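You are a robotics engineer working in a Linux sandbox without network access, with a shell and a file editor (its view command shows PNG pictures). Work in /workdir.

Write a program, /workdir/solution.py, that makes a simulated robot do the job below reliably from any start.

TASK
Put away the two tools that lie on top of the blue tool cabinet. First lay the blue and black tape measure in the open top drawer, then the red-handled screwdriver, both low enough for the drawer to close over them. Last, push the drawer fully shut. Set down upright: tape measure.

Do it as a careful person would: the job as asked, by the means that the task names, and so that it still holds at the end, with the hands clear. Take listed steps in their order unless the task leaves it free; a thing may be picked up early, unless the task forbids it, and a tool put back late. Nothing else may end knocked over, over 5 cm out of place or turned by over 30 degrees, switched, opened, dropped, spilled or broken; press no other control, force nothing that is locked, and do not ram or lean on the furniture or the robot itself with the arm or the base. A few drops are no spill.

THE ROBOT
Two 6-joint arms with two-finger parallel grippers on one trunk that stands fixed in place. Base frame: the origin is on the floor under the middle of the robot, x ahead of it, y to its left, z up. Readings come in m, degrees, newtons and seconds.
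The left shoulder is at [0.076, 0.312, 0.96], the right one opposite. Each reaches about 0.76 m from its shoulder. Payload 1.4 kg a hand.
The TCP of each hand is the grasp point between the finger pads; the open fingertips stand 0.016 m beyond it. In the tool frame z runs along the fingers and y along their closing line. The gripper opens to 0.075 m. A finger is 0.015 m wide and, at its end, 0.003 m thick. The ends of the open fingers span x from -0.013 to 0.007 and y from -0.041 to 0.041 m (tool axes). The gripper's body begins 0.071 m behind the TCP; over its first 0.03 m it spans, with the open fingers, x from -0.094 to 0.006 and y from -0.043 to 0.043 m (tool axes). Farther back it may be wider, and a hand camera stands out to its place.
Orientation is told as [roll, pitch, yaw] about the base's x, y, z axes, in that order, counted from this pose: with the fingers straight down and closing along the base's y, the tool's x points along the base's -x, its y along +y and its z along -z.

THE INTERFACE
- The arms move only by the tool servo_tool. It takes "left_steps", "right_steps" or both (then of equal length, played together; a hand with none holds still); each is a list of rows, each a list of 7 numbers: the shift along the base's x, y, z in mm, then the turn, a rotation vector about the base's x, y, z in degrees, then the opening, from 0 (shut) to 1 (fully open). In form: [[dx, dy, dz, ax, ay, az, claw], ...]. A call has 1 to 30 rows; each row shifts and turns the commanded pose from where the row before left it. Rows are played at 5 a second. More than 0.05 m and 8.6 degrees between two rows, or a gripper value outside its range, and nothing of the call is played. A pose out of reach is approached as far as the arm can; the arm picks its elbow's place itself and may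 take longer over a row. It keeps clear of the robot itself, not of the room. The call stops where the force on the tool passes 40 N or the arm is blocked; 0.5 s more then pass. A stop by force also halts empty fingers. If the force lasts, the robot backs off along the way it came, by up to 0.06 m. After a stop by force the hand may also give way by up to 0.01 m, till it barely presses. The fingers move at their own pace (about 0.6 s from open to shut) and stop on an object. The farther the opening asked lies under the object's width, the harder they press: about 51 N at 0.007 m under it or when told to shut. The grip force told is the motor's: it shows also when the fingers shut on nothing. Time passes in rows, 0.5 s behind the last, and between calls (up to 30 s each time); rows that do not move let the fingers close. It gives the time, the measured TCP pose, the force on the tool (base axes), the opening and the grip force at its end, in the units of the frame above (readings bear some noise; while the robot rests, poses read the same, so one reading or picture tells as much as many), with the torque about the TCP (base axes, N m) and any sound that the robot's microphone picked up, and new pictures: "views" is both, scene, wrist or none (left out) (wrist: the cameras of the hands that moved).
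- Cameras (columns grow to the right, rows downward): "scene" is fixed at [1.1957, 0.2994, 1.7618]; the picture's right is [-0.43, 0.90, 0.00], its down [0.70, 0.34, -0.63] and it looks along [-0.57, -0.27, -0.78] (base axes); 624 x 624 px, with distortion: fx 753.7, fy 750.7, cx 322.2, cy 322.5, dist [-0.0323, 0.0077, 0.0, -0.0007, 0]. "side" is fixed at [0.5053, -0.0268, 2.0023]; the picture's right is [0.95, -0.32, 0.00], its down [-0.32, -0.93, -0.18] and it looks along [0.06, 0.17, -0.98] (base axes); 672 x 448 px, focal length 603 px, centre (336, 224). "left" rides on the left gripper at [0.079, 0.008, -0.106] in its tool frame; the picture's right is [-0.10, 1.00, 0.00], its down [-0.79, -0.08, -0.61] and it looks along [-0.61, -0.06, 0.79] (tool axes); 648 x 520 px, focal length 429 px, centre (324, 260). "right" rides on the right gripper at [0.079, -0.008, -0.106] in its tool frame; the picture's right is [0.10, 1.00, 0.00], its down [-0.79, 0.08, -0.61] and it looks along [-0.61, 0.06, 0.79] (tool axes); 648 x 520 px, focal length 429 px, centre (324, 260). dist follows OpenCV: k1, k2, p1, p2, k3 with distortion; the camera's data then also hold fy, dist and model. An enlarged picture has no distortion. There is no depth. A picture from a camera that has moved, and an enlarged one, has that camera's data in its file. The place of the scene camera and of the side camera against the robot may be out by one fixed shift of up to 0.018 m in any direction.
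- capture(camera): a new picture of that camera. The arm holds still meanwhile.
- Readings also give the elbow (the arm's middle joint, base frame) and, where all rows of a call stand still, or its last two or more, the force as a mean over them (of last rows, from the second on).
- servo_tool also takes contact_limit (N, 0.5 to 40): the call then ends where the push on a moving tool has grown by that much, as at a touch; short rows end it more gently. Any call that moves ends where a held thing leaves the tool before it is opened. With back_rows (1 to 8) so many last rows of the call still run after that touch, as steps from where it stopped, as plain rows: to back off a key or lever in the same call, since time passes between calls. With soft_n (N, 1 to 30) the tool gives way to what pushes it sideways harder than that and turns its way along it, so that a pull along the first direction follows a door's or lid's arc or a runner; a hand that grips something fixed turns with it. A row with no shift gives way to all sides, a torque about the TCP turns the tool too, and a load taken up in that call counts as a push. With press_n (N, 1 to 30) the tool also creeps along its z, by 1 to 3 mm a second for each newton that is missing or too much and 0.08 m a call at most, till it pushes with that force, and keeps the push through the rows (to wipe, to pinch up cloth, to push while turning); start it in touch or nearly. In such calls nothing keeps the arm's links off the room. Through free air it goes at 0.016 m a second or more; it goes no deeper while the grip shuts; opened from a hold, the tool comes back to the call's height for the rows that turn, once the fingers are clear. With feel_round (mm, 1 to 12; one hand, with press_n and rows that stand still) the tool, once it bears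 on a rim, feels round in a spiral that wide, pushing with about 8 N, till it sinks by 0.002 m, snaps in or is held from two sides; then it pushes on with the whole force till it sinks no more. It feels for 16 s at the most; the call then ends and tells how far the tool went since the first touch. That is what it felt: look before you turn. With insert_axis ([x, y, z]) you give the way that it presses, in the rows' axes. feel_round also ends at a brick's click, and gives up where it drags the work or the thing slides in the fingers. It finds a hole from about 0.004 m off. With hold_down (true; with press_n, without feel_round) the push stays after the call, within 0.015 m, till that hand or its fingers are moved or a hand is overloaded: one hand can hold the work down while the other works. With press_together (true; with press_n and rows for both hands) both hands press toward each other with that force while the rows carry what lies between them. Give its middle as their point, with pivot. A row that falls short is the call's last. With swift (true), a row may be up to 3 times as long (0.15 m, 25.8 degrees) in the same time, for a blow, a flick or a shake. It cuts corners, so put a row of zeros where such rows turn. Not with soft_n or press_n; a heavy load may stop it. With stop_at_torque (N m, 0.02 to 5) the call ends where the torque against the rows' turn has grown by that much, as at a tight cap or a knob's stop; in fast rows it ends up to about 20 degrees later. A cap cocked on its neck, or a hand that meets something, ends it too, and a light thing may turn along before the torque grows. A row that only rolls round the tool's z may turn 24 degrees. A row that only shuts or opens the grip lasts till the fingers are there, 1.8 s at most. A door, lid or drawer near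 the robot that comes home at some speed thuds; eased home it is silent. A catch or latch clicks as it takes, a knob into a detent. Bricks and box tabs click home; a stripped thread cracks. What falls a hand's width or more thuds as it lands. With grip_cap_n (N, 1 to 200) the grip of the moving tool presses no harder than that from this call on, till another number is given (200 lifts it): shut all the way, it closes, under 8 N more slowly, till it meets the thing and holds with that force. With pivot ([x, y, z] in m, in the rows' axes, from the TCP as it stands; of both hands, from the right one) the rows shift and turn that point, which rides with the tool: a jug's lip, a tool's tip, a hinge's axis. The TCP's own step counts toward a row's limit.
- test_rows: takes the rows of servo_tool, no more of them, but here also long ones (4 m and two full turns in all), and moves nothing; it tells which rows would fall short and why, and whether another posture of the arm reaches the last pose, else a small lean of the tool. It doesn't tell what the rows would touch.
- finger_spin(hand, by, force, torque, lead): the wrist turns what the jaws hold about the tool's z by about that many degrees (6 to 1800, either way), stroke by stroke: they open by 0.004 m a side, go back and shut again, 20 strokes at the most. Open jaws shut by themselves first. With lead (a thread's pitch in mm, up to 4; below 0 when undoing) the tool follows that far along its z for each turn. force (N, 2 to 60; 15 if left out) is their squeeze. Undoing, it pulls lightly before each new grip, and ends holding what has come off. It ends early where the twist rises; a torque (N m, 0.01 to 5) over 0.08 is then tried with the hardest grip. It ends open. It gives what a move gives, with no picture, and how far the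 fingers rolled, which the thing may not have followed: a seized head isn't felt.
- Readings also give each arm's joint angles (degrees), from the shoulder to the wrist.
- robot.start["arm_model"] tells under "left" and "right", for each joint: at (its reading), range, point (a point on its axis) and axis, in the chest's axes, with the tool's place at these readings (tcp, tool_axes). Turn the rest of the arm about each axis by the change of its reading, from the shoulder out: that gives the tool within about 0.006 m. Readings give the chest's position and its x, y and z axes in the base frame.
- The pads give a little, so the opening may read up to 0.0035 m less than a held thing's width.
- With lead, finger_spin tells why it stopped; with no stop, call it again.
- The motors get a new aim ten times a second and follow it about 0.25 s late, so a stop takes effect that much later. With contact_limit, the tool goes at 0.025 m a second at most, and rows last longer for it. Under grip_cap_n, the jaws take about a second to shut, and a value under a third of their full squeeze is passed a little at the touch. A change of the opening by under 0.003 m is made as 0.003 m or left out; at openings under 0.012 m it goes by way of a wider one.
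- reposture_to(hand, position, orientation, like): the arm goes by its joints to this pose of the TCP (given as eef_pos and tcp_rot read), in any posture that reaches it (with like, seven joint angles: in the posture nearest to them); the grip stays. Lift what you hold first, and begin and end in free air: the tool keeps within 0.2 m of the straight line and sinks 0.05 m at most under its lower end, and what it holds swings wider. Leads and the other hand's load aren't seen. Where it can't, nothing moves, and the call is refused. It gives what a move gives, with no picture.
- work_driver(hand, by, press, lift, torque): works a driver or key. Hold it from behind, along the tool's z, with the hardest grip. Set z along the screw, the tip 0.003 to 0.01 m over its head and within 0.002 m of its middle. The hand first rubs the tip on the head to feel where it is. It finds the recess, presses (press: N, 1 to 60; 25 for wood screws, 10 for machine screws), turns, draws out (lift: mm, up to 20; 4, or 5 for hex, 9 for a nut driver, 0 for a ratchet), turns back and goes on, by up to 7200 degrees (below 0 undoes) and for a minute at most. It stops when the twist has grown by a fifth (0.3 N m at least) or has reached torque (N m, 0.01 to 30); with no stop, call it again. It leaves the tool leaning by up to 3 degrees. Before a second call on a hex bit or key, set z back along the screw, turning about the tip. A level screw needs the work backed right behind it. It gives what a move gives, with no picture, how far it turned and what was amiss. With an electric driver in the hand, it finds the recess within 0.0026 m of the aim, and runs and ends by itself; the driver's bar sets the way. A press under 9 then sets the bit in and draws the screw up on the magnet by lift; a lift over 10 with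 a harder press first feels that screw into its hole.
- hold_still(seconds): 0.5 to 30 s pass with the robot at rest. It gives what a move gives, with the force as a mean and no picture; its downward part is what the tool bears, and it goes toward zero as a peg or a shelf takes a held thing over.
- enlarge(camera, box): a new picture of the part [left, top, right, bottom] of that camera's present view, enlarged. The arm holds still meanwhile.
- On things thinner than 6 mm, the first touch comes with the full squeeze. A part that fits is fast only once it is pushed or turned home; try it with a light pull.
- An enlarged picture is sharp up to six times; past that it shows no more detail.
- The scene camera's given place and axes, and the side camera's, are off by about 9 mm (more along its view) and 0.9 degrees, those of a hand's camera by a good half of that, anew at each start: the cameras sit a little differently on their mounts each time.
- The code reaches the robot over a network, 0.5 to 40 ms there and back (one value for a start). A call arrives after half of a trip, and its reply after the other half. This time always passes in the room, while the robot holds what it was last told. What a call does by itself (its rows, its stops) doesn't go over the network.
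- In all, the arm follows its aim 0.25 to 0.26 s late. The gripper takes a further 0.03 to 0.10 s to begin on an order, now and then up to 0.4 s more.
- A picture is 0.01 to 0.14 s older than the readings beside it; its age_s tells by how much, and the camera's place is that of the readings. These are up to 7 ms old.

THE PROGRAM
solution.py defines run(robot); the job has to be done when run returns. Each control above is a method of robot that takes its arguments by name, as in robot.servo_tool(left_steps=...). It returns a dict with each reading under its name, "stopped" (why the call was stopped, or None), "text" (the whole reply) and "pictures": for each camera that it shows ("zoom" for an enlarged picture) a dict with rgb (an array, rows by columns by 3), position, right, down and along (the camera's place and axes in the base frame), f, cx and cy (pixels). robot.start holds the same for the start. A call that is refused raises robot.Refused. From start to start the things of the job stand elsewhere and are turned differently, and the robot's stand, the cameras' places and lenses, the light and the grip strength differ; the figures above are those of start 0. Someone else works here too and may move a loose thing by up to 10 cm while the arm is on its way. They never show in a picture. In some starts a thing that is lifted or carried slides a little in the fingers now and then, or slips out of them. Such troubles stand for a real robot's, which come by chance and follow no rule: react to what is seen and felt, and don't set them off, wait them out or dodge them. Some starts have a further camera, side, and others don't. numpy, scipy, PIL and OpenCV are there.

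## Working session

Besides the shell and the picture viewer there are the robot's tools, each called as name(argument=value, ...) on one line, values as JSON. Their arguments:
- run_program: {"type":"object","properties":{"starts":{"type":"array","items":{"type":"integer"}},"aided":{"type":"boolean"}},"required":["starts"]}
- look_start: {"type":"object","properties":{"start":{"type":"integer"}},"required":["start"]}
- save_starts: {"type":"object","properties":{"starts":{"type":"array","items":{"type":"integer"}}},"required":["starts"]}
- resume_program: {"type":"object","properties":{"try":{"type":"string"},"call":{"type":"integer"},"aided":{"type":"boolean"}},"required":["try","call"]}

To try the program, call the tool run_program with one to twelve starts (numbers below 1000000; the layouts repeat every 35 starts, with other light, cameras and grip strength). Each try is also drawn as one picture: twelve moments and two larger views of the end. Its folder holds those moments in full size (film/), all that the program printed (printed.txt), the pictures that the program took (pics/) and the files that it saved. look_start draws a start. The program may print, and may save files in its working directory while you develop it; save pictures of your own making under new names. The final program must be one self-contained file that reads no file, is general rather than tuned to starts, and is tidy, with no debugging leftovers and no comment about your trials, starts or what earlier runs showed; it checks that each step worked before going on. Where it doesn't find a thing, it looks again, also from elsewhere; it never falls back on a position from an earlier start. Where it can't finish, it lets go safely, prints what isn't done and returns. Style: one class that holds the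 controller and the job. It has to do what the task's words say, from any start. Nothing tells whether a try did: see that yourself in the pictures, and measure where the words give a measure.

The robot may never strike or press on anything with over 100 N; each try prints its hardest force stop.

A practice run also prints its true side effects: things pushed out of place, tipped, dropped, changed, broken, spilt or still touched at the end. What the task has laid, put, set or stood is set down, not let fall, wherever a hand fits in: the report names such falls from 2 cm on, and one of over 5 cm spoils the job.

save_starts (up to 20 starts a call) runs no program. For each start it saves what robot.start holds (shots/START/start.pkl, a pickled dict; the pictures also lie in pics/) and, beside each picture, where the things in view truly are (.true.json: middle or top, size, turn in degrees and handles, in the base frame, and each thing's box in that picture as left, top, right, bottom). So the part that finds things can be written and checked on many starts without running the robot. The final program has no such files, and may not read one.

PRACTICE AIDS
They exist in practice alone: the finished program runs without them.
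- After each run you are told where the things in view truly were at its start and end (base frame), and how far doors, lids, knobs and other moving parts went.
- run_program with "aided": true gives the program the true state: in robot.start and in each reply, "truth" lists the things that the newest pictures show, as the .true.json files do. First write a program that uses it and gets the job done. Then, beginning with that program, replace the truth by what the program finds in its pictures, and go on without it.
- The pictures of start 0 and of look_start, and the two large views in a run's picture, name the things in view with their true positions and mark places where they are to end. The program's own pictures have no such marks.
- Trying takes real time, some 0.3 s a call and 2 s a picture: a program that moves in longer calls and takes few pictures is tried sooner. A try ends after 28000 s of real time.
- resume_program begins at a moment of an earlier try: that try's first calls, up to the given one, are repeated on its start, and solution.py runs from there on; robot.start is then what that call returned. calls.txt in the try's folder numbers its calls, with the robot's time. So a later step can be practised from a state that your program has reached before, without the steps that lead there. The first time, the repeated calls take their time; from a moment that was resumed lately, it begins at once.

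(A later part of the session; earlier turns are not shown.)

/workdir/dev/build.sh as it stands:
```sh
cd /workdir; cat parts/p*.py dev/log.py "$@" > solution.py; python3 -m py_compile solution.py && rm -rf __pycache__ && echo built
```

```bash
cd /workdir; cat parts/p3_things.py parts/p4_plans.py
```

```text
# ---------------------------------------------------------------- the things

# A thing's frame lies at its middle, with x along its length and z up as it normally rests.
# Its marks are patches of its surface: point, normal, colour, whether it has that colour, area.
IS_BLUE, IS_RED, IS_BRIGHT, IS_GREEN = range(4)


def marks(points, normals, colour, coloured, area):
    points = np.asarray(points, float).reshape(-1, 3)
    columns = [np.broadcast_to(value, len(points)) for value in (colour, coloured, area)]
    return np.c_[points, np.broadcast_to(normals, points.shape), np.transpose(columns)]


def hoop(axis, centre, radius, count):
    """Points on a circle about the axis, and their outward normals."""
    normals = turn(axis, np.arange(count) * 360 / count)[:, :3, (axis + 1) % 3]
    return np.asarray(centre) + radius * normals, normals


def tape_marks():
    """A dark case with a blue disc on each side, partly covered by a label or a clip, and a blue button."""
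    parts, button = [], np.array([0.022, 0, 0.0275])
    for y in (-0.016, 0.015):
        centre, side = (-0.002, y, 0), (0, np.sign(y), 0)
        parts += [marks(hoop(Y, centre, 0.0225, 16)[0], side, IS_BLUE, 1, 65e-6),
                  marks(hoop(Y, centre, 0.013, 8)[0], side, IS_BLUE, 0.6, 80e-6),
                  marks(hoop(Y, centre, 0.0325, 16)[0], side, IS_BLUE, 0, 65e-6),
                  marks(*hoop(Y, centre, 0.0265, 16), IS_BLUE, 0.8, 35e-6)]
    for y in (-0.006, 0.006):
        band = marks(*hoop(Y, (0, y, 0), 0.034, 14), IS_BLUE, 0, 150e-6)
        parts.append(band[np.linalg.norm(band[:, :3] - button, axis=1) > 0.014])
    points, normals = hoop(Z, (0, 0, 0), 0.0055, 6)
    slope = turn(Y, 40)
    parts.append(marks(carry(slope, points) + button, carry(slope, 0.7 * normals + [0, 0, 0.7]), IS_BLUE, 1, 90e-6))
    return np.vstack(parts)


def screwdriver_marks():
    """A handle that is red at both ends and dark between, and a bright shaft."""
    parts = [marks(hoop(X, (x, 0, 0), radius, 6)[0], (sign, 0, 0), IS_RED, True, area)
             for x, radius, sign, area in ((-0.101, 0.008, -1, 100e-6), (0.001, 0.008, 1, 60e-6))]
    for x, radius, red, length in ((-0.096, 0.014, True, 0.009), (-0.088, 0.015, True, 0.009),
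                                   (-0.079, 0.015, False, 0.012), (-0.054, 0.015, False, 0.03),
                                   (-0.029, 0.013, False, 0.012), (-0.019, 0.012, True, 0.012),
                                   (-0.005, 0.012, True, 0.012)):
        parts.append(marks(*hoop(X, (x, 0, 0), radius, 10), IS_RED, red, length * radius * 0.63))
    shaft = np.linspace((0.012, 0, -0.001), (0.085, 0, -0.003), 10)
    return np.vstack(parts + [marks(shaft, (0, 0, 0), IS_BRIGHT, True, 50e-6)])


def strip_marks(length, width, colour):
    """A coloured strip, seen from either face, with a margin around it that has not that colour."""
    x, y = grid(np.linspace(-1, 1, 21) * (length / 2 - 0.003), np.linspace(-1, 1, 5))
    border = np.resize([0.0008, 0.0025, 0.0045], len(x)) * np.minimum(width / 0.015, 1)
    y = np.sign(y) * (width / 2 + np.where(np.abs(y) == 1, border, -border))
    ends, sides = grid(np.array([-0.005, -0.001, 0.001, 0.005]) + length / 2, np.array([-0.3, 0, 0.3]) * width)
    x, y = np.r_[x, ends, -ends], np.r_[y, sides, sides]
    inside = (np.abs(x) < length / 2) & (np.abs(y) < width / 2)
    return np.vstack([marks(np.c_[x, y, 0 * x], (0, 0, side), colour, inside, length * width / inside.sum())
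                      for side in (1, -1)])


def block(half, radius):
    """Spheres of one radius that fill a box of these half sizes."""
    axes = [np.linspace(radius - h, h - radius, int(np.ceil((h - radius) / radius / 0.8)) + 1) for h in half]
    centres = np.stack(grid(*axes), -1)
    return np.c_[centres, np.full(len(centres), radius)]


TAPE, SCREWDRIVER, RULER, PENCIL = 'tape measure', 'screwdriver', 'ruler', 'pencil'
HALF = {TAPE: np.array([0.036, 0.016, 0.0335]), SCREWDRIVER: np.array([0.102, 0.017, 0.0155]),
        RULER: np.array([0.156, 0.017, 0.0015]), PENCIL: np.array([0.086, 0.004, 0.004])}
MARKS = {TAPE: tape_marks(), SCREWDRIVER: screwdriver_marks(),
         RULER: strip_marks(0.312, 0.034, IS_BLUE), PENCIL: strip_marks(0.15, 0.007, IS_GREEN)}
BOXES = {name: [[-half, half]] for name, half in HALF.items()}
BOXES[SCREWDRIVER] = [[-HALF[SCREWDRIVER], (0.002, 0.017, 0.0155)], [(0, -0.004, -0.007), (0.102, 0.004, 0.003)]]
BODY = {TAPE: block(HALF[TAPE], 0.016),
        SCREWDRIVER: np.vstack([beads((-0.086, 0, 0, 0.0165), (-0.011, 0, 0, 0.014), 6),
                                beads((0.008, 0, -0.001, 0.004), (0.098, 0, -0.003, 0.004), 9)]),
        RULER: np.vstack([beads((-0.154, y, 0, 0.002), (0.154, y, 0, 0.002), 24) for y in (-0.015, 0.015)]),
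        PENCIL: beads((-0.082, 0, 0, 0.004), (0.082, 0, 0, 0.004), 14)}
CARRIED = dict(BODY, **{name: np.vstack([BODY[name], BODY[name] - (0, 0, drop, 0)])  # it may slide in the fingers
                        for name, drop in ((TAPE, 0.03), (SCREWDRIVER, 0.015))})
AT_REST = [(TOP, 0, 0), (FLOOR, 0, 0)]  # attitudes: the height of the lowest corner, the pitch and the roll
SEATED = (TOP, 1.6, 0)                  # that of the ruler with its near end across the rim
FALLEN = {TAPE: [(level, 0, roll) for level in (TOP, FLOOR) for roll in (-90, 90)],
          SCREWDRIVER: [(TOP, -5, 0), (FLOOR, -15, 0), (FLOOR, 15, 0), (FLOOR, -35, 0), (FLOOR, 35, 0)],
          RULER: [(TOP, 4, 0), (TOP, 12, 0), (0.9, 15, 0)] + [(FLOOR, pitch, 0) for pitch in (10, 18, 26, 34, 42)]}
LEAST = {TAPE: (120, 0.45), SCREWDRIVER: (200, 0.42), RULER: (400, 0.3), PENCIL: (60, 0.15)}  # evidence, and its share


def surface_bounds(level, opening):
    """The corners of the mat on top, or of the part of the drawer's floor that lies in the open."""
    if level == TOP:
        return np.array([(RIM_WIDTH - HALF_WIDTH, RIM_WIDTH), (HALF_WIDTH - RIM_WIDTH, DEPTH - RIM_WIDTH)])
    return np.array([(-DRAWER_HALF_WIDTH, DRAWER_INSIDE - opening), (DRAWER_HALF_WIDTH, 0.0)])


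def room_within(spheres, bounds):
    """How far the spheres keep inside the bounds, seen from above."""
    inside = np.minimum(spheres[..., :2] - bounds[0], bounds[1] - spheres[..., :2]).min(-1)
    return (inside - spheres[..., 3]).min(-1)


def prepare(view, opening):
    """Adds to a view whose pose is known how far each pixel can see, and maps of the things' colours."""
    boxes, looks = cabinet_boxes(opening)
    size, step = view['hidden'].shape[::-1], 4
    coarse = size[0] // step, size[1] // step
    pixels = (np.indices(coarse[::-1])[::-1].reshape(2, -1).T + 0.5) * size / coarse - 0.5
    box, depth = first_hits(view['pose'][:3, 3], rays(view, pixels), boxes)
    maps = np.minimum(depth, 9), np.isfinite(depth) & (looks[box] == OTHER), np.isfinite(depth) & (looks[box] != OTHER)
    depth, plain, painted = (cv2.resize(image.reshape(coarse[::-1]).astype(np.float32), size,
                                        interpolation=cv2.INTER_NEAREST) for image in maps)
    red, green, blue = np.moveaxis(view['rgb'], -1, 0)
    light = view['rgb'].mean(-1)
    around = cv2.medianBlur(np.clip(light, 0, 255).astype(np.uint8), 21)
    colours = [((blue - red) / (np.minimum(blue + red, 140) + 20) - 0.03) / 0.15,
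               (view['red'] - 0.08) / 0.14, (light / (around + 10.0) - 1.05) / 0.3,
               ((green - np.maximum(red, blue)) / (green + red + 20) - 0.02) / 0.06]
    view['colours'] = np.clip(np.stack(colours, -1), 0, 1).astype(np.float32)
    view['sight'] = cv2.dilate(depth, np.ones((5, 5)))
    view['plain'] = cv2.erode(plain, np.ones((9, 9))) > 0
    view['painted'] = cv2.dilate(painted, np.ones((5, 5)))


def evidence(views, name, poses):
    """For each pose of the thing, how well the views bear it out, and how well they could at best."""
    patches = MARKS[name]
    colour, coloured, area = patches[:, 6].astype(int), patches[:, 7], patches[:, 8]
    points = carry(poses, patches[:, :3])
    normals = patches[:, 3:6] @ np.swapaxes(poses[:, :3, :3], 1, 2)
    score, possible = np.zeros(len(poses)), np.zeros(len(poses))
    for view in views:
        pixels, depth = project(view, points.reshape(-1, 3))
        pixels, depth = pixels.reshape(points.shape[:2] + (2,)), depth.reshape(points.shape[:2])
        toward = view['pose'][:3, 3] - poses[:, :3, 3]
        distance = np.linalg.norm(toward, axis=1)
        facing = (normals @ (toward / distance[:, None])[..., None])[..., 0] + ~patches[:, 3:6].any(1)
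        seen = (depth > 0.03) & (depth < sample(view['sight'], pixels) + 0.01) & (sample(view['hidden'], pixels) == 0)
        seen &= (colour != IS_BLUE) | (sample(view['painted'], pixels) == 0)
        weight = 1e6 * area * np.maximum(facing, 0) * seen * np.minimum(view['focal'][0] / distance / 700, 2)[:, None]
        value = sample(view['colours'], pixels)[:, np.arange(len(patches)), colour]
        score += (weight * (coloured * (value - 0.4 * coloured) - 0.6 * (coloured == 0) * value)).sum(1)
        possible += (weight * coloured ** 2 * 0.6).sum(1)
    return score, possible


def lying(name, numbers):
    """Poses from six numbers each: a place, the height of the thing's lowest corner, its pitch and its roll."""
    attitude = turn(Y, numbers[..., 4]) @ turn(X, numbers[..., 5])
    return flat(numbers[..., :3], numbers[..., 3] + np.abs(attitude[..., 2, :3]) @ HALF[name]) @ attitude


def attitude_of(name, pose):
    """The height of the thing's lowest corner, its pitch and its roll."""
    up = pose[2, :3]
    return np.r_[pose[2, 3] - np.abs(up) @ HALF[name], np.degrees([-np.arcsin(up[X]), np.arctan2(up[Y], up[Z])])]


def guesses(views, name, attitudes, random):
    """Numbers for poses in these attitudes, each of which puts a coloured mark on a pixel of its colour."""
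    patches, found = MARKS[name][(MARKS[name][:, 7] > 0) & (MARKS[name][:, 6] != IS_BRIGHT)], []
    for view in views:
        coloured = view['colours'][..., int(patches[0, 6])] > 0.6
        pixels = np.argwhere(coloured & view['plain'] & (view['hidden'] == 0))[:, ::-1]
        pixels = random.choice(pixels, min(4 * len(pixels), 500 * len(attitudes)))
        numbers = np.c_[0 * pixels, random.uniform(-180, 180, len(pixels)), random.choice(attitudes, len(pixels))]
        spots = carry(lying(name, numbers), random.choice(patches, (len(pixels), 1))[..., :3])[:, 0]
        numbers[:, :2] = on_plane(view, pixels, spots[:, 2])[:, :2] - spots[:, :2]
        found.append(numbers)
    return np.vstack(found)


def supported(numbers, opening):
    """Whether the numbers put the thing's middle over the top or in the drawer, at a height at which it can lie there."""
    place, level = numbers[:, :2], numbers[:, 3]
    top, drawer = surface_bounds(TOP, 0), surface_bounds(FLOOR, opening) + [(0, 0), (0, 0.1)]
    on_top, in_drawer = (((place > low) & (place < high)).all(1) for low, high in (top, drawer))
    return on_top & (level > TOP - 0.004) & (level < TOP + 0.03) | in_drawer & (level > FLOOR - 0.004) & (level < 0.93)


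def search(views, name, known, may_have_fallen, opening, random):
    """The likeliest pose of the thing, and its evidence.

    It most likely lies where it was known to be, else at rest somewhere else, and least likely as after a fall."""
    slide = np.array([0.008, 0.008, 0.5 / HALF[name][0], 1e-9, 1e-9, 1e-9])
    tumble = slide + (name != TAPE) * np.array([0, 0, 0, 0.004, 0.4 / HALF[name][0], 8 * (name == RULER)])
    results = [(0.0, None, 0.0, 0.0)]

    def rate(numbers):
        rating, possible = np.full(len(numbers), -1e5), supported(numbers, opening)
        rating[possible] = evidence(views, name, lying(name, numbers[possible]))[0]
        return rating

    def follow(starts, spread, trust):
        if len(starts):
            best = climb(rate, starts, spread, random)[None]
            results.append((trust * rate(best)[0], lying(name, best)[0], *np.ravel(evidence(views, name, lying(name, best)))))

    if known is not None:
        numbers = np.r_[place_of(known), attitude_of(name, known)]
        at_rest = np.abs((numbers[3:] - [*AT_REST, SEATED]) * (1000, 1, 1)).max(1).min() < 0.1
        spread = slide if at_rest else tumble
        follow(numbers + random.normal(size=(200, 6)) * spread, spread, 1.5 if at_rest else 0.8)
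    _, _, score, possible = results[-1]
    if score < max(3 * LEAST[name][0], 0.6 * possible):
        follow(guesses(views, name, AT_REST, random), slide, 1.0)
        if may_have_fallen and name in FALLEN:
            follow(guesses(views, name, FALLEN[name], random), tumble, 0.8)
    return max(results, key=lambda result: result[0])[1:]

# ---------------------------------------------------------------- grips and strokes

SPAN = {TAPE: OPEN, SCREWDRIVER: OPEN, RULER: 0.056}  # the fingers' gap before a grasp
RELEASE = 0.052                                       # their gap on letting go
APPROACH, HOVER = 0.075, 0.135                        # the straight ways to a grasp and down into the drawer
BITE = 0.012                                          # how far the fingertips pass the ruler in a firm grip
ROOMY, TIGHT = 0.009, 0.004                           # the least room that a plan may leave, at first and at last
NO_LOAD = np.zeros((0, 4))
SINKING, SHUTTING = np.array([0, 0, -1.0]), np.array([0, 1.0, 0])


def leaning(heading, tilt):
    """Tool orientations: the fingers point down and lean toward the heading, and they close across it."""
    return turn(Z, heading) @ turn(Y, -np.asarray(tilt, float)) @ DOWN


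def fingertip_drop(tool, gap):
    """How far the lowest corner of the fingertips lies below the TCP."""
    corners = np.stack(grid((0.003, -0.01), (-gap / 2, gap / 2), [0.016]), -1)
    return -(corners @ tool[..., 2, :3, None])[..., 0].min(-1)


def finger_front(hand, tool):
    """How far the shut fingers reach ahead of the TCP, into the cabinet, at the height of the drawer's pull."""
    spheres = np.vstack(gripper_parts(hand, 0)[:2])
    spheres = moved_spheres(tool, np.linspace(spheres[:-1], spheres[1:], 5).reshape(-1, 4))
    level = np.abs(spheres[..., 2] - PULL_HEIGHT) < 0.011
    return np.where(level, spheres[..., 1] + spheres[..., 3] - tool[..., None, 1, 3], -0.03).max(-1)


def bite(in_hand):
    """How far the fingertips reach beyond the lower face of the ruler, given its pose in the tool."""
    return -carry(inverse(in_hand), [FINGERTIP])[0, 2] - HALF[RULER][2]


def raised(pose, heights):
    """Each pose at each of these heights above itself, along a new last axis."""
    return shift(0, 0, np.asarray(heights, float)) @ pose[..., None, :, :]


def backed(pose, distances):
    """Each tool pose drawn back along the fingers by each of these distances, along a new last axis."""
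    return pose[..., None, :, :] @ shift(0, 0, -np.asarray(distances, float))


def apart(poses, pose):
    """How far the gripper has to go from the pose to each of the poses."""
    points = [(0, 0, 0), (0.08, 0, -0.12), (-0.08, 0, -0.07)]
    return np.linalg.norm(carry(poses, points) - carry(pose, points), axis=-1).max(-1)


def grips(name):
    """Tool poses in the thing's frame before and after the fingers have squared it, and how poor each is."""
    if name == RULER:
        tilt, spot, depth = grid((45, 40, 50, 35, 55, 30, 60, 20, 10), (0.022, 0.036, 0.05, 0.075, 0.1, 0.13), (BITE, 0))
        tool = shift(spot - HALF[RULER][0], 0, -HALF[RULER][2] - depth) @ leaning(0, tilt) @ shift(*-FINGERTIP)
        return tool, tool, np.minimum(np.abs(tilt - 45) / 5 + np.abs(spot - 0.022) / 0.03, 3) + 3 * (depth == 0)
    tilts, spots = (np.arange(20, 56, 5), range(3)) if name == TAPE else (np.arange(10, 66, 5), range(5))
    end, slant, bank, tilt, spot = grid((0, 180), np.arange(-30, 31, 7.5), (-8, 0, 8), tilts, spots)
    tool = leaning(end, tilt)
    askew = turn(Z, slant) @ turn(X, bank) @ tool
    if name == TAPE:
        point = shift(-0.01 * (spot == 2) * np.cos(np.radians(end)), 0, 0.009 * spot - 0.003)
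    else:
        along = np.choose(spot, (-0.046, -0.054, -0.062, -0.078, -0.015))
        point = shift(along, 0, fingertip_drop(askew, OPEN) - HALF[name][2] + 0.002)
    cost = (slant / 25) ** 2 + (bank / 10) ** 2 + ((tilt - 32) / 33) ** 2 + np.choose(spot, (0.3, 0.45, 0.6, 2, 3))
    return point @ askew, point @ tool, cost


# Seen from above, as complex numbers: the centre of friction, its radius, and the circles that make up the outline,
# with their radii and the heights up to which the ruler's edge takes hold of them.
FOOTPRINT = {TAPE: (0.0, 0.034, np.add(*grid((-0.026, 0, 0.026), (-0.007j, 0.007j))), np.full(6, 0.008), np.ones(6)),
             SCREWDRIVER: (-0.016, 0.015, np.r_[np.linspace(-0.086, -0.012, 6), np.linspace(0.006, 0.097, 14)] + 0j,
                           np.r_[0.016, 0.016, 0.015, 0.015, 0.014, 0.012, np.full(14, 0.004)],
                           np.r_[np.full(6, 0.02), np.linspace(0.012, 0.007, 14)])}


def pushed(name, centre, facing, stroke, friction):
    """Where a thing's centre of friction goes, and how it faces, as the ruler moves along each stroke.

    The strokes tell, step by step, where the ruler's far end is, which way it points, and its height and gradient."""
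    middle, radius, circles, radii, tops = FOOTPRINT[name]
    tips, directions, heights, gradient = stroke
    strokes = np.arange(len(tips))
    centre, facing = np.broadcast_to(centre, len(tips)), np.broadcast_to(facing, len(tips))
    centres, facings = [centre], [facing]
    for tip, along, height, motion in zip(tips.T[1:], directions.T[1:], heights.T[1:], np.diff(tips).T):
        for _ in range(2):
            spots = (centre[:, None] + facing[:, None] * (circles - middle) - tip[:, None]) / along[:, None]
            away = spots - np.minimum(spots.real, 0)
            edge = np.maximum(height, 0)[:, None] - gradient * np.minimum(spots.real, 0)
            depth = np.where(edge < tops, radii + 0.0015 - np.abs(away), 0)
            deepest = strokes, depth.argmax(1)
            normal = np.exp(1j * np.angle(away[deepest])) * along
            lever = facing * (circles - middle)[deepest[1]] - radii[deepest[1]] * normal
            turning = (normal * lever.conj()) / radius
            push = np.maximum(depth[deepest], 0) / (1 + turning.imag ** 2)
            slip = (motion / normal).imag - push * turning.imag * turning.real
            drag = np.clip(slip / (1 + turning.real ** 2), -friction * push, friction * push)
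            centre = centre + normal * (push + 1j * drag)
            facing = facing * np.exp(1j * (push * turning.imag + drag * turning.real) / radius)
            motion = 0 * motion
        centres.append(centre)
        facings.append(facing)
    return np.transpose(centres), np.transpose(facings)


def on_mat(name, pose):
    """A thing's centre of friction and the way it faces."""
    facing = np.exp(1j * np.radians(place_of(pose)[..., 2]))
    return pose[..., 0, 3] + 1j * pose[..., 1, 3] + facing * FOOTPRINT[name][0], facing


def shortfall(centres, facings, goals):
    """How far a thing has to be pushed and turned to lie amid the goals."""
    distances = np.abs(centres[:, None] - goals[0]) + 0.06 * np.abs(np.angle(facings[:, None] / goals[1]))
    return np.sort(distances)[:, :8].mean(1)


# A stroke's numbers: the ruler's angle to the arm, how far its end passes the thing, the angle between the stroke and
# the ruler's normal, the stroke's length, how far the ruler turns on the way, its slope and its lean.
STROKE_LOW = np.array([-120, -0.01, -45, 0.03, -30, 3, 0])
STROKE_HIGH = np.array([120, 0.11, 45, 0.15, 30, 10, 30])
STANDOFF = 0.018


def strokes(name, centre, facing, axis, numbers, steps):
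    """The strokes with these numbers, and the poses of the ruler on its edge along them.

    The ruler's far end bears lightly on the mat, but for where the ruler has to pass over the rim."""
    angle, overshoot, swerve, length, twist, slope, lean = np.clip(numbers, STROKE_LOW, STROKE_HIGH).T[..., None]
    middle, _, circles, radii, _ = FOOTPRINT[name]
    side, share, gradient = np.where(angle > 0, 1, -1), np.linspace(0, 1, steps), np.tan(np.radians(slope))
    along = np.exp(1j * (np.angle(centre - axis) + np.radians(angle)))
    spots = facing * (circles - middle) / along
    behind = np.where(spots.real - radii < overshoot + STANDOFF, radii - side * spots.imag, 0).max(1, keepdims=True)
    heading = 1j * side * np.exp(1j * side * np.radians(swerve))
    tips = centre + along * (overshoot - 1j * side * (behind + STANDOFF) + heading * length * share)
    directions = along * np.exp(1j * side * np.radians(twist) * share)
    back = np.linspace(0, 0.2, 11)
    edge = tips[..., None] - back * directions[..., None]
    off_mat = (np.abs(edge.real) > HALF_WIDTH - 0.022) | (np.abs(edge.imag - DEPTH / 2) > DEPTH / 2 - 0.022)
    heights = np.where(off_mat, 0.011 - back * gradient[..., None], -1).max(-1, initial=-0.005)
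    attitude = turn(Z, np.degrees(np.angle(directions))) @ turn(Y, slope) @ turn(X, -side * (90 - lean))
    corner = shift(-HALF[RULER][0], -side * HALF[RULER][1], 0)
    return (tips, directions, heights, gradient), shift(tips.real, tips.imag, TOP + heights) @ attitude @ corner


def stroke_cost(name, centre, facing, axis, numbers, goals, others):
    """What is left to do after each stroke, over the likely errors; more if the thing is jammed, passed over or left still."""
    (tips, directions, heights, gradient), _ = strokes(name, centre, facing, axis, numbers, 40)
    middle, _, circles, radii, _ = FOOTPRINT[name]
    costs = []
    for slide, skew, friction in ((0.016, 5, 0.2), (-0.006, -5, 0.2), (0.016, -5, 0.5), (-0.006, 5, 0.5)):
        centres, facings = pushed(name, centre + slide * directions[:, 0], facing * np.exp(1j * np.radians(skew)),
                                  (tips, directions, heights + 0.004 * (skew > 0), gradient), friction)
        spots = centres[:, ::13, None] + facings[:, ::13, None] * (circles - middle)
        spheres = np.stack(np.broadcast_arrays(spots.real, spots.imag, TOP + 0.015, radii), -1)
        room = np.minimum(room_within(spheres, surface_bounds(TOP, 0)), gaps(spheres, others).min(-1))
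        cramped = np.maximum(0.04 - room, 0)
        left = shortfall(centres[:, -1], facings[:, -1], goals) + 4 * np.maximum(np.abs(centres[:, -1] - axis) - 0.88, 0)
        still = np.maximum(0.04 - np.abs(spots[:, -1] - spots[:, 0]).max(1), 0)
        costs.append(left + 2 * cramped[:, -1] + 2 * (cramped.max(1) - cramped[:, 0]) + 1.5 * still)
    passing = np.abs(tips - centres) * gradient + np.maximum(heights, 0)
    too_high = np.maximum(passing[:, 10:].mean(1) - 0.008, 0)
    return (np.mean(costs, 0) + np.max(costs, 0)) / 2 + 0.05 * np.abs(tips[:, -1] - tips[:, 0]) + 6 * too_high


def paced(hand, corners, pace):
    """Joint angles along a path through the corners, a row apart: the hand goes about pace metres in each."""
    fine = np.vstack([np.linspace(one, other, 40) for one, other in zip(corners, corners[1:])])
    tools = links(hand, fine)[3]
    points = carry(tools, [(0, 0, 0), (0.2, 0, -0.15), (-0.1, 0, 0.1), (0, 0.2, -0.15)])
    effort = np.r_[0, np.cumsum(np.linalg.norm(np.diff(points, axis=0), axis=-1).max(1) / pace + 1e-9)]
    share = np.linspace(0, 1, int(effort[-1] * 1.2) + 3)[1:]
    eased = effort[-1] * (share - 0.2 * np.sin(2 * np.pi * share) / (2 * np.pi))
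    return np.transpose([np.interp(eased, effort, angles) for angles in fine.T])
```

```bash
cd /workdir; bash dev/build.sh; cat dev/show.py; ls shots | head -40; for i in $(seq 0 19); do ls shots/$i/pics 2>/dev/null| grep -c side; done | tr '\n' ' '
```

```text
built
import sys,glob,re
import numpy as np
# show.py run [level] [from] [to]: compact log
d=sorted(glob.glob('runs/*'))[-1] if sys.argv[1]=='-' else sorted(glob.glob(f'runs/*{sys.argv[1]}'))[-1]
lv=int(sys.argv[2]) if len(sys.argv)>2 else 0; last={}
t0,t1=(float(sys.argv[3]),float(sys.argv[4])) if len(sys.argv)>4 else (0,1e9); now=0
print(d); prev=''
for l in open(d+'/log.txt'):
    l=re.sub(r'stops so far: \d+, the hardest at \d+ N ?','',l); l=re.sub(r'\s+',' ',l.rstrip()).replace('[ ','[').replace(' ]',']').replace('np.float64','').replace('tape measure','tape').replace('screwdriver','sd')
    l=l.replace('; the commanded pose is now the measured one','').replace('-0. ','0 ').replace('. ',' ').replace('.]',']').replace(' foot ',' f').replace('err mm','e')
    m=re.search(r' (\d+)s\b',l)
    if m and l.startswith((' play',' fingers')): now=int(m.group(1))
    if l.startswith(' play'):
        if lv<2 and not re.search(r'\d+s \S',l): continue
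        if lv<2 and 'changed by as much' in l: continue
    if lv<2 and l.startswith((' fingers','calib','look',' sink',' looknr')) and not re.search(r'\d+s \S',l): continue
    if l.startswith('spot'):
        m=re.match(r'spot (\D+) (True|False) \S+ \S+ (\[.*?\]|False)',l); key=m.group(1); ok=m.group(2)
        v=np.array([float(x) for x in m.group(3)[1:-1].split()]) if m.group(3)!='False' else np.zeros(6)
        e=re.search(r'e \[(.*?)\] yaw (\S+)',l); bad=bool(e and ok=='True' and (max(abs(float(x)) for x in e.group(1).split())>7 or abs(float(e.group(2)))>12))
        same=key in last and last[key][0]==ok and (ok=='False' or (np.abs(last[key][1]-v)*(100,100,.07,200,.3,.1)).max()<1) and last[key][2]==bad
        if lv<2 and (same or key=='pencil'): continue
        last[key]=ok,v,bad
        if lv<1 and not bad: l=re.sub(r' TRUE.*\|',' ',l)
    if lv<1 and l.startswith(('in stroke','at stroke','adjust')): continue
    if lv<1 and l.startswith('inspect'):
        v=np.array([float(x) for x in re.findall(r'\[(.*?)\]',l)[1].split()])
        if np.abs(v).max()<7: continue
    if l==prev: continue
    prev=l
    if t0<=now<=t1: print(('' if l.startswith(' ') else '%d '%now)+l[:260 if lv else 170])
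0
1
10
11
12
13
14
15
16
17
18
19
2
3
4
5
6
7
8
9
3 3 3 3 3 3 3 3 3 3 3 3 3 3 3 3 3 3 3 3 
```

run_program(starts=[70,71,81,83,85,86], aided=true)

```text
start 70: the program ran to its end; ended at 341 s after 258 calls; force stops 0; side effects: none; picture: runs/025_start70/film.png
truly, at the start (base frame, m): tape measure middle [0.545, 0.239, 0.993], turned 145.0 degrees; top tool cabinet drawer inside top [0.65, 0.051, 0.852], turned 0.0 degrees; cross screwdriver middle [0.82, 0.252, 0.975], turned -18.0 degrees; top tool cabinet drawer middle [0.65, -0.039, 0.872], slid to 0.3 (shut 0.0, open 0.375); pencil middle [0.498, -0.107, 0.856], turned 0.0 degrees; ruler middle [0.576, 0.008, 0.854], turned 16.0 degrees; hex key middle [0.476, 0.155, 0.855], turned 5.0 degrees
truly, at the end (base frame, m): tape measure middle [0.45, 0.359, 0.886], turned 171.0 degrees; cross screwdriver middle [0.488, 0.244, 0.868], turned 1.0 degrees; top tool cabinet drawer middle [0.65, 0.261, 0.872], slid to -0.0 (shut 0.0, open 0.375); pencil middle [0.498, 0.194, 0.856], turned 0.0 degrees; hex key middle [0.476, 0.456, 0.855], turned 5.0 degrees; ruler middle [0.58, 0.305, 0.854], turned 16.0 degrees; second tool cabinet drawer middle [0.65, 0.261, 0.779], slid to 0.0 (shut 0.0, open 0.375); third tool cabinet drawer middle [0.65, 0.261, 0.685], slid to 0.0 (shut 0.0, open 0.375)
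truly, parts that move: top tool cabinet drawer slides from 0 (shut) to 375 (open) mm: 300 at the start, -0 to 300 on the way, -0 at the end; second tool cabinet drawer slides from 0 (shut) to 375 (open) mm: 0 at the start, 0 to 0 on the way, 0 at the end; third tool cabinet drawer slides from 0 (shut) to 375 (open) mm: 0 at the start, 0 to 0 on the way, 0 at the end; fourth tool cabinet drawer slides from 0 (shut) to 375 (open) mm: 0 at the start, 0 to 0 on the way, 0 at the end
Both tools are in the drawer, and it is shut.

start 71: the program ran to its end; ended at 160 s after 120 calls; force stops 0; side effects: none; picture: runs/025_start71/film.png
truly, at the start (base frame, m): tape measure middle [0.095, 0.688, 0.993], turned 162.0 degrees; top tool cabinet drawer inside top [0.388, 0.672, 0.852], turned 45.0 degrees; cross screwdriver middle [0.042, 0.883, 0.975], turned 57.0 degrees; top tool cabinet drawer middle [0.452, 0.609, 0.872], slid to 0.3 (shut 0.0, open 0.375); pencil middle [0.393, 0.454, 0.856], turned 45.0 degrees; ruler middle [0.366, 0.59, 0.854], turned 61.0 degrees
truly, at the end (base frame, m): tape measure middle [0.266, 0.794, 0.886], turned 26.0 degrees; cross screwdriver middle [0.196, 0.806, 0.867], turned 64.0 degrees; top tool cabinet drawer middle [0.24, 0.821, 0.872], slid to -0.0 (shut 0.0, open 0.375); second tool cabinet drawer middle [0.24, 0.821, 0.779], slid to 0.0 (shut 0.0, open 0.375); ruler middle [0.142, 0.808, 0.854], turned 60.0 degrees; third tool cabinet drawer middle [0.24, 0.821, 0.685], slid to 0.0 (shut 0.0, open 0.375)
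truly, parts that move: top tool cabinet drawer slides from 0 (shut) to 375 (open) mm: 300 at the start, -0 to 300 on the way, -0 at the end; third tool cabinet drawer slides from 0 (shut) to 375 (open) mm: 0 at the start, 0 to 0 on the way, 0 at the end; fourth tool cabinet drawer slides from 0 (shut) to 375 (open) mm: 0 at the start, 0 to 0 on the way, 0 at the end; second tool cabinet drawer slides from 0 (shut) to 375 (open) mm: 0 at the start, 0 to 0 on the way, 0 at the end
Both tools are in the drawer, and it is shut.

start 81: the program ran to its end; ended at 769 s after 641 calls; force stops 0; side effects: none; picture: runs/025_start81/film.png
truly, at the start (base frame, m): tape measure middle [0.809, 0.25, 0.993], turned 119.0 degrees; top tool cabinet drawer inside top [0.672, 0.036, 0.852], turned -45.0 degrees; cross screwdriver middle [0.967, 0.047, 0.975], turned -103.0 degrees; top tool cabinet drawer middle [0.609, -0.027, 0.872], slid to 0.3 (shut 0.0, open 0.375); pencil middle [0.454, 0.032, 0.856], turned -45.0 degrees; hex key middle [0.623, 0.232, 0.855], turned -40.0 degrees; ruler middle [0.59, 0.058, 0.854], turned -29.0 degrees
truly, at the end (base frame, m): tape measure middle [0.793, 0.188, 0.886], turned -46.0 degrees; cross screwdriver middle [0.786, 0.341, 0.86], turned -45.0 degrees; top tool cabinet drawer middle [0.821, 0.185, 0.872], slid to -0.0 (shut 0.0, open 0.375); pencil middle [0.667, 0.245, 0.856], turned -45.0 degrees; ruler middle [0.823, 0.267, 0.854], turned -30.0 degrees; second tool cabinet drawer middle [0.821, 0.185, 0.779], slid to 0.0 (shut 0.0, open 0.375); third tool cabinet drawer middle [0.821, 0.185, 0.685], slid to 0.0 (shut 0.0, open 0.375)
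truly, parts that move: top tool cabinet drawer slides from 0 (shut) to 375 (open) mm: 300 at the start, -0 to 300 on the way, -0 at the end; second tool cabinet drawer slides from 0 (shut) to 375 (open) mm: 0 at the start, 0 to 0 on the way, 0 at the end; third tool cabinet drawer slides from 0 (shut) to 375 (open) mm: 0 at the start, 0 to 0 on the way, 0 at the end; fourth tool cabinet drawer slides from 0 (shut) to 375 (open) mm: 0 at the start, 0 to 0 on the way, 0 at the end
Trying again, as the ruler has slipped out of the fingers.
Trying again, as things keep changing their places.
Both tools are in the drawer, and it is shut.

start 83: the program ran to its end; ended at 328 s after 255 calls; force stops 0; side effects: none; picture: runs/025_start83/film.png
truly, at the start (base frame, m): tape measure middle [0.007, 0.649, 0.993], turned -120.0 degrees; top tool cabinet drawer inside top [0.388, 0.672, 0.852], turned 45.0 degrees; cross screwdriver middle [0.146, 1.02, 0.975], turned -83.0 degrees; top tool cabinet drawer middle [0.452, 0.609, 0.872], slid to 0.3001 (shut 0.0, open 0.375); pencil middle [0.393, 0.453, 0.856], turned 45.0 degrees; ruler middle [0.366, 0.59, 0.854], turned 61.0 degrees; hex key middle [0.192, 0.623, 0.855], turned 50.0 degrees
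truly, at the end (base frame, m): tape measure middle [0.254, 0.808, 0.886], turned -156.0 degrees; cross screwdriver middle [0.153, 0.856, 0.86], turned 45.0 degrees; top tool cabinet drawer middle [0.24, 0.821, 0.872], slid to 0.0 (shut 0.0, open 0.375); pencil middle [0.18, 0.667, 0.856], turned 45.0 degrees; ruler middle [0.164, 0.801, 0.854], turned 65.0 degrees; second tool cabinet drawer middle [0.24, 0.821, 0.779], slid to 0.0 (shut 0.0, open 0.375); third tool cabinet drawer middle [0.24, 0.821, 0.685], slid to 0.0 (shut 0.0, open 0.375)
truly, parts that move: top tool cabinet drawer slides from 0 (shut) to 375 (open) mm: 300.1 at the start, -0 to 300.1 on the way, 0 at the end; second tool cabinet drawer slides from 0 (shut) to 375 (open) mm: 0 at the start, 0 to 0 on the way, 0 at the end; third tool cabinet drawer slides from 0 (shut) to 375 (open) mm: 0 at the start, 0 to 0 on the way, 0 at the end; fourth tool cabinet drawer slides from 0 (shut) to 375 (open) mm: 0 at the start, 0 to 0 on the way, 0 at the end
Both tools are in the drawer, and it is shut.

start 85: the program ran to its end; ended at 498 s after 417 calls; force stops 0; side effects: none; picture: runs/025_start85/film.png
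truly, at the start (base frame, m): tape measure middle [0.731, 0.216, 0.993], turned -136.0 degrees; top tool cabinet drawer inside top [0.672, 0.036, 0.852], turned -45.0 degrees; cross screwdriver middle [0.969, 0.048, 0.975], turned -4.0 degrees; top tool cabinet drawer middle [0.609, -0.027, 0.872], slid to 0.3 (shut 0.0, open 0.375); pencil middle [0.454, 0.032, 0.856], turned -45.0 degrees; hex key middle [0.623, 0.232, 0.855], turned -40.0 degrees; ruler middle [0.59, 0.058, 0.854], turned -29.0 degrees
truly, at the end (base frame, m): tape measure middle [0.776, 0.203, 0.886], turned 133.0 degrees; cross screwdriver middle [0.768, 0.363, 0.867], turned -39.0 degrees; top tool cabinet drawer middle [0.821, 0.185, 0.872], slid to -0.0 (shut 0.0, open 0.375); pencil middle [0.666, 0.244, 0.856], turned -45.0 degrees; ruler middle [0.811, 0.273, 0.854], turned -32.0 degrees; second tool cabinet drawer middle [0.821, 0.185, 0.779], slid to 0.0 (shut 0.0, open 0.375); third tool cabinet drawer middle [0.821, 0.185, 0.685], slid to 0.0 (shut 0.0, open 0.375)
truly, parts that move: top tool cabinet drawer slides from 0 (shut) to 375 (open) mm: 300 at the start, -0 to 300 on the way, -0 at the end; third tool cabinet drawer slides from 0 (shut) to 375 (open) mm: 0 at the start, 0 to 0 on the way, 0 at the end; fourth tool cabinet drawer slides from 0 (shut) to 375 (open) mm: 0 at the start, 0 to 0 on the way, 0 at the end; second tool cabinet drawer slides from 0 (shut) to 375 (open) mm: 0 at the start, 0 to 0 on the way, 0 at the end
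Both tools are in the drawer, and it is shut.

start 86: the program ran to its end; ended at 304 s after 255 calls; force stops 0; side effects: none; picture: runs/025_start86/film.png
truly, at the start (base frame, m): tape measure middle [0.346, 0.722, 0.993], turned -7.0 degrees; top tool cabinet drawer inside top [0.6, 0.351, 0.852], turned 0.0 degrees; cross screwdriver middle [0.658, 0.7, 0.975], turned -43.0 degrees; top tool cabinet drawer middle [0.6, 0.261, 0.872], slid to 0.3 (shut 0.0, open 0.375); pencil middle [0.448, 0.193, 0.856], turned 0.0 degrees; ruler middle [0.526, 0.308, 0.854], turned 16.0 degrees
truly, at the end (base frame, m): tape measure middle [0.617, 0.53, 0.886], turned -31.0 degrees; cross screwdriver middle [0.547, 0.654, 0.867], turned 19.0 degrees; top tool cabinet drawer middle [0.6, 0.561, 0.872], slid to 0.0 (shut 0.0, open 0.375); pencil middle [0.448, 0.496, 0.856], turned 0.0 degrees; ruler middle [0.541, 0.595, 0.854], turned 21.0 degrees; second tool cabinet drawer middle [0.6, 0.561, 0.779], slid to 0.0 (shut 0.0, open 0.375); third tool cabinet drawer middle [0.6, 0.561, 0.685], slid to 0.0 (shut 0.0, open 0.375)
truly, parts that move: top tool cabinet drawer slides from 0 (shut) to 375 (open) mm: 300 at the start, -0 to 300 on the way, 0 at the end; second tool cabinet drawer slides from 0 (shut) to 375 (open) mm: 0 at the start, 0 to 0 on the way, 0 at the end; third tool cabinet drawer slides from 0 (shut) to 375 (open) mm: 0 at the start, 0 to 0 on the way, 0 at the end
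Trying again, as the screwdriver has slipped out of the fingers.
Both tools are in the drawer, and it is shut.
```

```bash
cd /workdir; python3 dev/show.py 025_start81 0 | cut -c1-150 | head -120
```

```text
runs/025_start81
0 cabinet 361 0.3000000000000002 [(0.98), (0.99)]
37 spot ruler True 7319 0.67 [-0.075 -0.124 15.587 0.852 0 -0]  e [-2 0 -1] yaw -0
37 spot tape True 874 0.62 [-0.055 0.165 165.661 0.96 0 -0]  e [-1 -2 0] yaw 2
37 spot sd True 1901 0.86 [0.198 0.137 -58.309 0.96 0 -0]  e [-3 1 0] yaw -0
37 stow tape True False -inf
56 touch -0.0014 lag 0.0117 [5.2 1.8 -1.4]
57 picked ruler TRUE [-0.073 -0.121 0.854] yaw 15 tilt 0 f0.8520 | e [10 4 5] yaw 0
 play 9 tcp [-0.2081 -0.1569 0.9665] err [1.4 1.5 -54.7] F [0.8, -0.5, 0.6] gap 0.0 60s stopped in row 6 (left hand): the held thing left the tool
60 SETBACK the ruler has slipped out of the fingers
60 spot ruler True 7233 0.66 [-0.095 -0.125 15.08 0.852 0 0]  e [-6 2 -1] yaw 0
60 stow tape True False -inf
76 touch -0.0013 lag 0.0081 [2.6 0.6 -1.3]
77 picked ruler TRUE [-0.088 -0.124 0.854] yaw 14 tilt 0 f0.8520 | e [6 2 1] yaw 1
80 inspect 7611 [0.33 0.7] [0.8 0.8 0.5 8.8 -0.8 1.7] TRUE [-0.095 -0.127 1.003] yaw 14 tilt 2 f0.9960 | e [4 0 -6] yaw 0
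80 stow tape True False -inf
87 inspect 4053 [0.54 0.69] [-0.2 0.7 0.1 2.8 0 -7] TRUE [-0.291 0.074 1.041] yaw 90 tilt 3 f1.0320 | e [0 0 -1] yaw 0
98 touch -0.002 lag 0.0096 [4.4 5.8 -2]
103 spot ruler True 4311 0.72 [-0.286 0.091 91.027 0.96 1.6 0]  e [0 2 -2] yaw 0
113 picked ruler TRUE [-0.284 0.09 0.968] yaw 92 tilt 2 f0.9600 | e [0 0 -1] yaw -1
115 stow tape True False -inf
115 stroke [60.981 0.078 12.888 0.15 -30 3 12.101] [-0.01] predict (-0.186 0.163 71) (-0.189 0.155 71)
124 stroke [61.051 0.077 17.714 0.15 -27.833 3.288 12.037] [-0.005] predict (-0.176 0.156 74) (-0.178 0.148 74)
144 spot tape True 624 0.91 [-0.164 0.165 69.269 0.96 0 -0]  e [0 1 1] yaw -4
144 stow tape True False -inf
144 stroke [64.74 0.061 22.532 0.15 -21.609 3.715 26.202] [0.032] predict (-0.265 0.134 90) (-0.265 0.099 90)
153 stroke [65.916 0.058 23.038 0.15 -19.379 3 18.866] [0.042] predict (-0.264 0.130 93) (-0.262 0.096 94)
173 spot tape True 479 1.08 [-0.257 0.132 83.159 0.96 0 -0]  e [1 1 0] yaw -4
173 stow tape True False 1.63
193 touch -0.0012 lag 0.0092 [6.5 2.1 -1.2]
198 spot ruler True 7037 0.66 [-0.066 -0.118 16.49 0.852 0 0]  e [-2 1 -1] yaw 0
198 stow tape True False 1.63
214 picked tape TRUE [-0.257 0.13 0.993] yaw 87 tilt 1 f0.9600 | e [-2 4 0] yaw -1
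218 berth 14.91 [-0.015 -0.194 0] pivot 0.0
 level True
227 berth 15.54 [-0.03 -0.194 0] pivot 0.0
243 touch 0.0169 lag 0.0193 [7.4 0.9 16.9]
249 spot tape True 490 0.97 [-0.022 -0.191 5.673 0.852 0 -0]  e [0 -1 -0] yaw 6
249 stow tape False True 2.03
249 stow sd True False -inf
265 touch -0.0015 lag 0.0101 [3.8 1.6 -1.5]
266 picked ruler TRUE [-0.064 -0.117 0.854] yaw 16 tilt 0 f0.8520 | e [7 4 2] yaw 0
271 inspect 7894 [0.41 0.74] [0.2 0.2 0.3 9.3 -1.3 3.1] TRUE [-0.072 -0.121 1.009] yaw 16 tilt 1 f1.0040 | e [5 1 -6] yaw -0
271 stow sd True False -inf
287 touch -0.0026 lag 0.008 [4.3 5.2 -2.6]
292 spot ruler True 5537 0.77 [-0.289 0.092 91.02 0.96 1.6 -0]  e [0 5 -2] yaw 0
302 picked ruler TRUE [-0.288 0.088 0.968] yaw 92 tilt 2 f0.9600 | e [-2 3 0] yaw -1
305 stow sd True False -inf
305 stroke [24.536 0.004 -6.614 0.15 23.158 4.207 0] [-0.532] predict (0.179 0.159 -13) (0.181 0.168 -25)
315 stroke [23.427 -0.005 -12.054 0.147 15.482 3.833 9.143] [-0.539] predict (0.184 0.160 -18) (0.153 0.191 -43)
332 stow sd True False -inf
332 stroke [19.772 0.015 -2.357 0.15 15.806 3 12.023] [-0.511] predict (0.178 0.163 -10) (0.153 0.185 -54)
338 stroke [15.548 0.005 -8.086 0.15 20.426 6.107 14.832] [-0.486] predict (0.185 0.165 -5) (0.133 0.202 -38)
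356 inspect 4684 [0.41 0.59] [-0.4 -0.7 0.2 -2.4 -0.4 8.1] TRUE [0.142 0.023 1.051] yaw 64 tilt 74 f1.0220 | e [3 3 1] yaw -0
356 spot sd True 1076 0.97 [0.171 0.158 -69.032 0.96 0 0]  e [-1 4 0] yaw 1
356 stow sd True False -inf
356 stroke [29.961 0.011 -9.026 0.149 16.562 3.876 1.756] [-0.42] predict (0.124 0.167 -91) (0.138 0.190 -12)
361 stroke [29.115 0.011 -9.464 0.15 20.493 5.568 0] [-0.457] predict (0.127 0.164 -88) (0.127 0.171 -89)
382 stow sd True False -inf
382 stroke [27.627 0.014 -6.723 0.15 19.95 5.482 0] [-0.469] predict (0.127 0.169 -89) (0.126 0.167 -91)
387 stroke [24.788 0.016 -7.867 0.15 21.761 5.405 0.353] [-0.471] predict (0.133 0.161 -91) (0.140 0.179 -70)
405 stow sd True False -inf
405 stroke [19.307 0.02 0.198 0.15 24.601 3 14.453] [-0.444] predict (0.137 0.169 -82) (0.147 0.184 -21)
411 stroke [23.096 0.019 0.356 0.149 20.474 3 13.242] [-0.424] predict (0.130 0.170 -87) (0.142 0.185 -20)
428 stow sd True False -inf
428 stroke [23.707 0.034 0.328 0.149 15.759 3 7.15] [-0.422] predict (0.122 0.176 -96) (0.119 0.175 -99)
433 stroke [32.583 0.003 -12.368 0.15 17.917 3 0] [-0.38] predict (0.117 0.170 -77) (0.119 0.182 -57)
438 spot tape False 91 0.49 [-0.026 -0.198 -108.88 0.852 0 0]  e [-4 -8 -1] yaw 71
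438 stroke [5.463 0.032 4.947 0.15 30 3.484 14.845] [-0.462] predict (0.138 0.171 -109) (0.154 0.188 -34)
444 spot tape True 621 0.92 [-0.021 -0.192 6.844 0.852 0 -0]  e [1 -1 -0] yaw 7
444 stroke [30.321 -0.003 -11.015 0.137 6.312 3 8.584] [-0.432] predict (0.134 0.189 -28) (0.133 0.186 -31)
451 stroke [12.451 0.041 9.524 0.15 24.137 3 11.343] [-0.452] predict (0.144 0.181 -40) (0.137 0.179 -88)
457 SETBACK things keep changing their places
457 stow sd True False -inf
457 stroke [12.451 0.041 9.524 0.15 24.137 3 11.343] [-0.435] predict (0.145 0.180 -40) (0.137 0.179 -88)
462 stroke [26.55 0.006 -6.501 0.146 14.65 3 15.368] [-0.399] predict (0.123 0.177 -86) (0.125 0.187 -77)
468 stroke [29.749 -0.002 -15.024 0.148 14.35 3.589 6.52] [-0.391] predict (0.126 0.172 -83) (0.135 0.186 -61)
488 spot sd True 1445 0.97 [0.16 0.166 -56.471 0.96 0 -0]  e [-1 2 0] yaw 1
488 stow sd True False -inf
488 stroke [26.871 0.006 -5.311 0.15 16.467 3 11.435] [-0.391] predict (0.123 0.175 -83) (0.134 0.196 -28)
493 stroke [15.544 0.028 6.39 0.15 17.865 6.119 17.696] [-0.427] predict (0.127 0.178 -90) (0.141 0.191 -51)
499 stroke [15.518 0.033 8.523 0.15 20.197 5.707 15.039] [-0.412] predict (0.124 0.173 -104) (0.142 0.189 -45)
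514 spot sd True 1037 0.66 [0.15 0.164 -60.619 0.96 0 -0]  e [-7 -1 0] yaw -6
514 stow sd True False -inf
514 stroke [-24.89 0.046 10.365 0.15 23.788 7.581 13.199] [-0.371] predict (0.150 0.125 -7) (0.166 0.121 -6)
529 inspect 5740 [0.05 0.52] [0.9 0.8 1.1 -2 -5.9 -7.5] TRUE [0.013 0.262 1.032] yaw 9 tilt 80 f0.9920 | e [2 -2 1] yaw 0
529 stroke [-21.563 0.037 16.364 0.142 25.102 7.484 12.462] [-0.403] predict (0.154 0.129 -7) (0.173 0.146 44)
545 spot sd True 1443 0.87 [0.161 0.133 8.297 0.96 0 -0]  e [-1 -3 7] yaw -1
545 stow sd True False -inf
545 stroke [19.729 0.025 7.063 0.15 11.863 6.799 24.022] [-0.185] predict (0.067 0.189 54) (0.067 0.191 55)
560 spot sd True 1080 0.75 [0.162 0.134 8.206 0.96 0 -0] TRUE [0.163 0.135 0.968] yaw 9 tilt 173 f0.9400 | e [-1 -1 8] yaw -1
560 stroke [18.863 0.026 7.428 0.15 11.309 6.881 25.196] [-0.177] predict (0.067 0.191 53) (0.068 0.193 53)
577 spot sd True 1487 0.94 [0.09 0.184 20.081 0.956 0.191 -0]  e [1 0 4] yaw 0
577 stow sd True False -inf
577 stroke [19.059 0.036 17.562 0.15 21.274 7.485 14.306] [-0.115] predict (-0.012 0.218 67) (-0.013 0.215 69)
583 stroke [18.246 0.036 17.85 0.15 22.38 6.548 30] [-0.115] predict (-0.012 0.218 66) (-0.014 0.216 70)
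599 spot sd True 1722 0.92 [0.009 0.212 8.358 0.956 1.177 -0]  e [-2 0 6] yaw -2
599 stow sd True False -inf
605 inspect 3331 [0.35 0.48] [0.3 -1.6 1.4 6.9 -0.7 -7.3] TRUE [-0.29 0.099 1.046] yaw 89 tilt 3 f1.0390 | e [1 -8 1] yaw -0
616 touch -0.005 lag 0.0101 [4.3 3.3 -5]
632 picked ruler TRUE [-0.288 0.093 0.968] yaw 91 tilt 2 f0.9600 | e [-2 -1 -4] yaw -0
634 stow sd True False -inf
634 stroke [-45.231 0.043 24.805 0.15 18.21 10 18.621] [-0.085] predict (-0.033 0.100 -12) (-0.048 0.108 -8)
648 stroke [-46.401 0.043 25.351 0.15 18.675 9.948 17.675] [-0.073] predict (-0.036 0.101 -17) (-0.050 0.109 -9)
665 spot sd True 1410 0.95 [-0.029 0.128 50.856 0.96 0 0] TRUE [-0.03 0.13 0.968] yaw 52 tilt 157 f0.9360 | e [1 -2 8] yaw -1
665 stow sd True False -0.1
687 touch -0.0011 lag 0.0114 [6.1 2.4 -1.1]
693 spot ruler True 7379 0.69 [-0.067 -0.116 14.223 0.852 0 0]  e [-2 2 -1] yaw -1
693 stow sd True False -0.08
710 picked sd TRUE [-0.031 0.13 0.968] yaw 54 tilt 158 f0.9350 | e [-6 3 10] yaw 4
714 berth 1.91 [-0.15 -0.104 0] pivot 10.0
 level True
719 berth 2.51 [-0.15 -0.089 0] pivot 10.0
730 touch 0.0077 lag 0.0146 [8.4 4.4 7.7]
736 spot ruler True 6739 0.66 [-0.056 -0.113 14.471 0.852 0 0]  e [1 -1 -1] yaw -1
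736 spot sd True 1221 0.97 [-0.137 -0.084 -2.976 0.852 0 0] TRUE [-0.135 -0.085 0.86] yaw 0 tilt 157 f0.8280 | e [-2 0 8] yaw -3
736 stow sd False True 1.03
 play 1 {'contact_limit': 30} tcp [-0.1402 -0.0476 0.9053] err [-0.2 -0.1 -2.3] F [-11.1, 2.3, -1.9] gap 0.0 764s heard: click
766 touch -0.0088 lag 0.0135 [-0.5 8.8 -1.2]
766 pushed -0.0088
```

```bash
cd /workdir; for f in runs/*/log.txt; do l=$(grep -m1 '^cabinet' $f | sed 's/np.float64//g'); [ -n "$l" ] && echo "$f $l"; done | awk '{n=NF; print n, $1}' | sort | awk '{c[$1]++; e[$1]=$2} END{for(k in c) print k,c[k],e[k]}'; ls runs | sed 's/.*start//' | sort -n | uniq | tr '\n' ' '
```

```text
6 65 runs/025_start86/log.txt
0 1 2 3 4 5 6 7 8 9 10 11 12 13 14 15 16 17 18 19 35 37 38 39 42 43 44 45 48 50 53 70 71 81 83 85 86 
```

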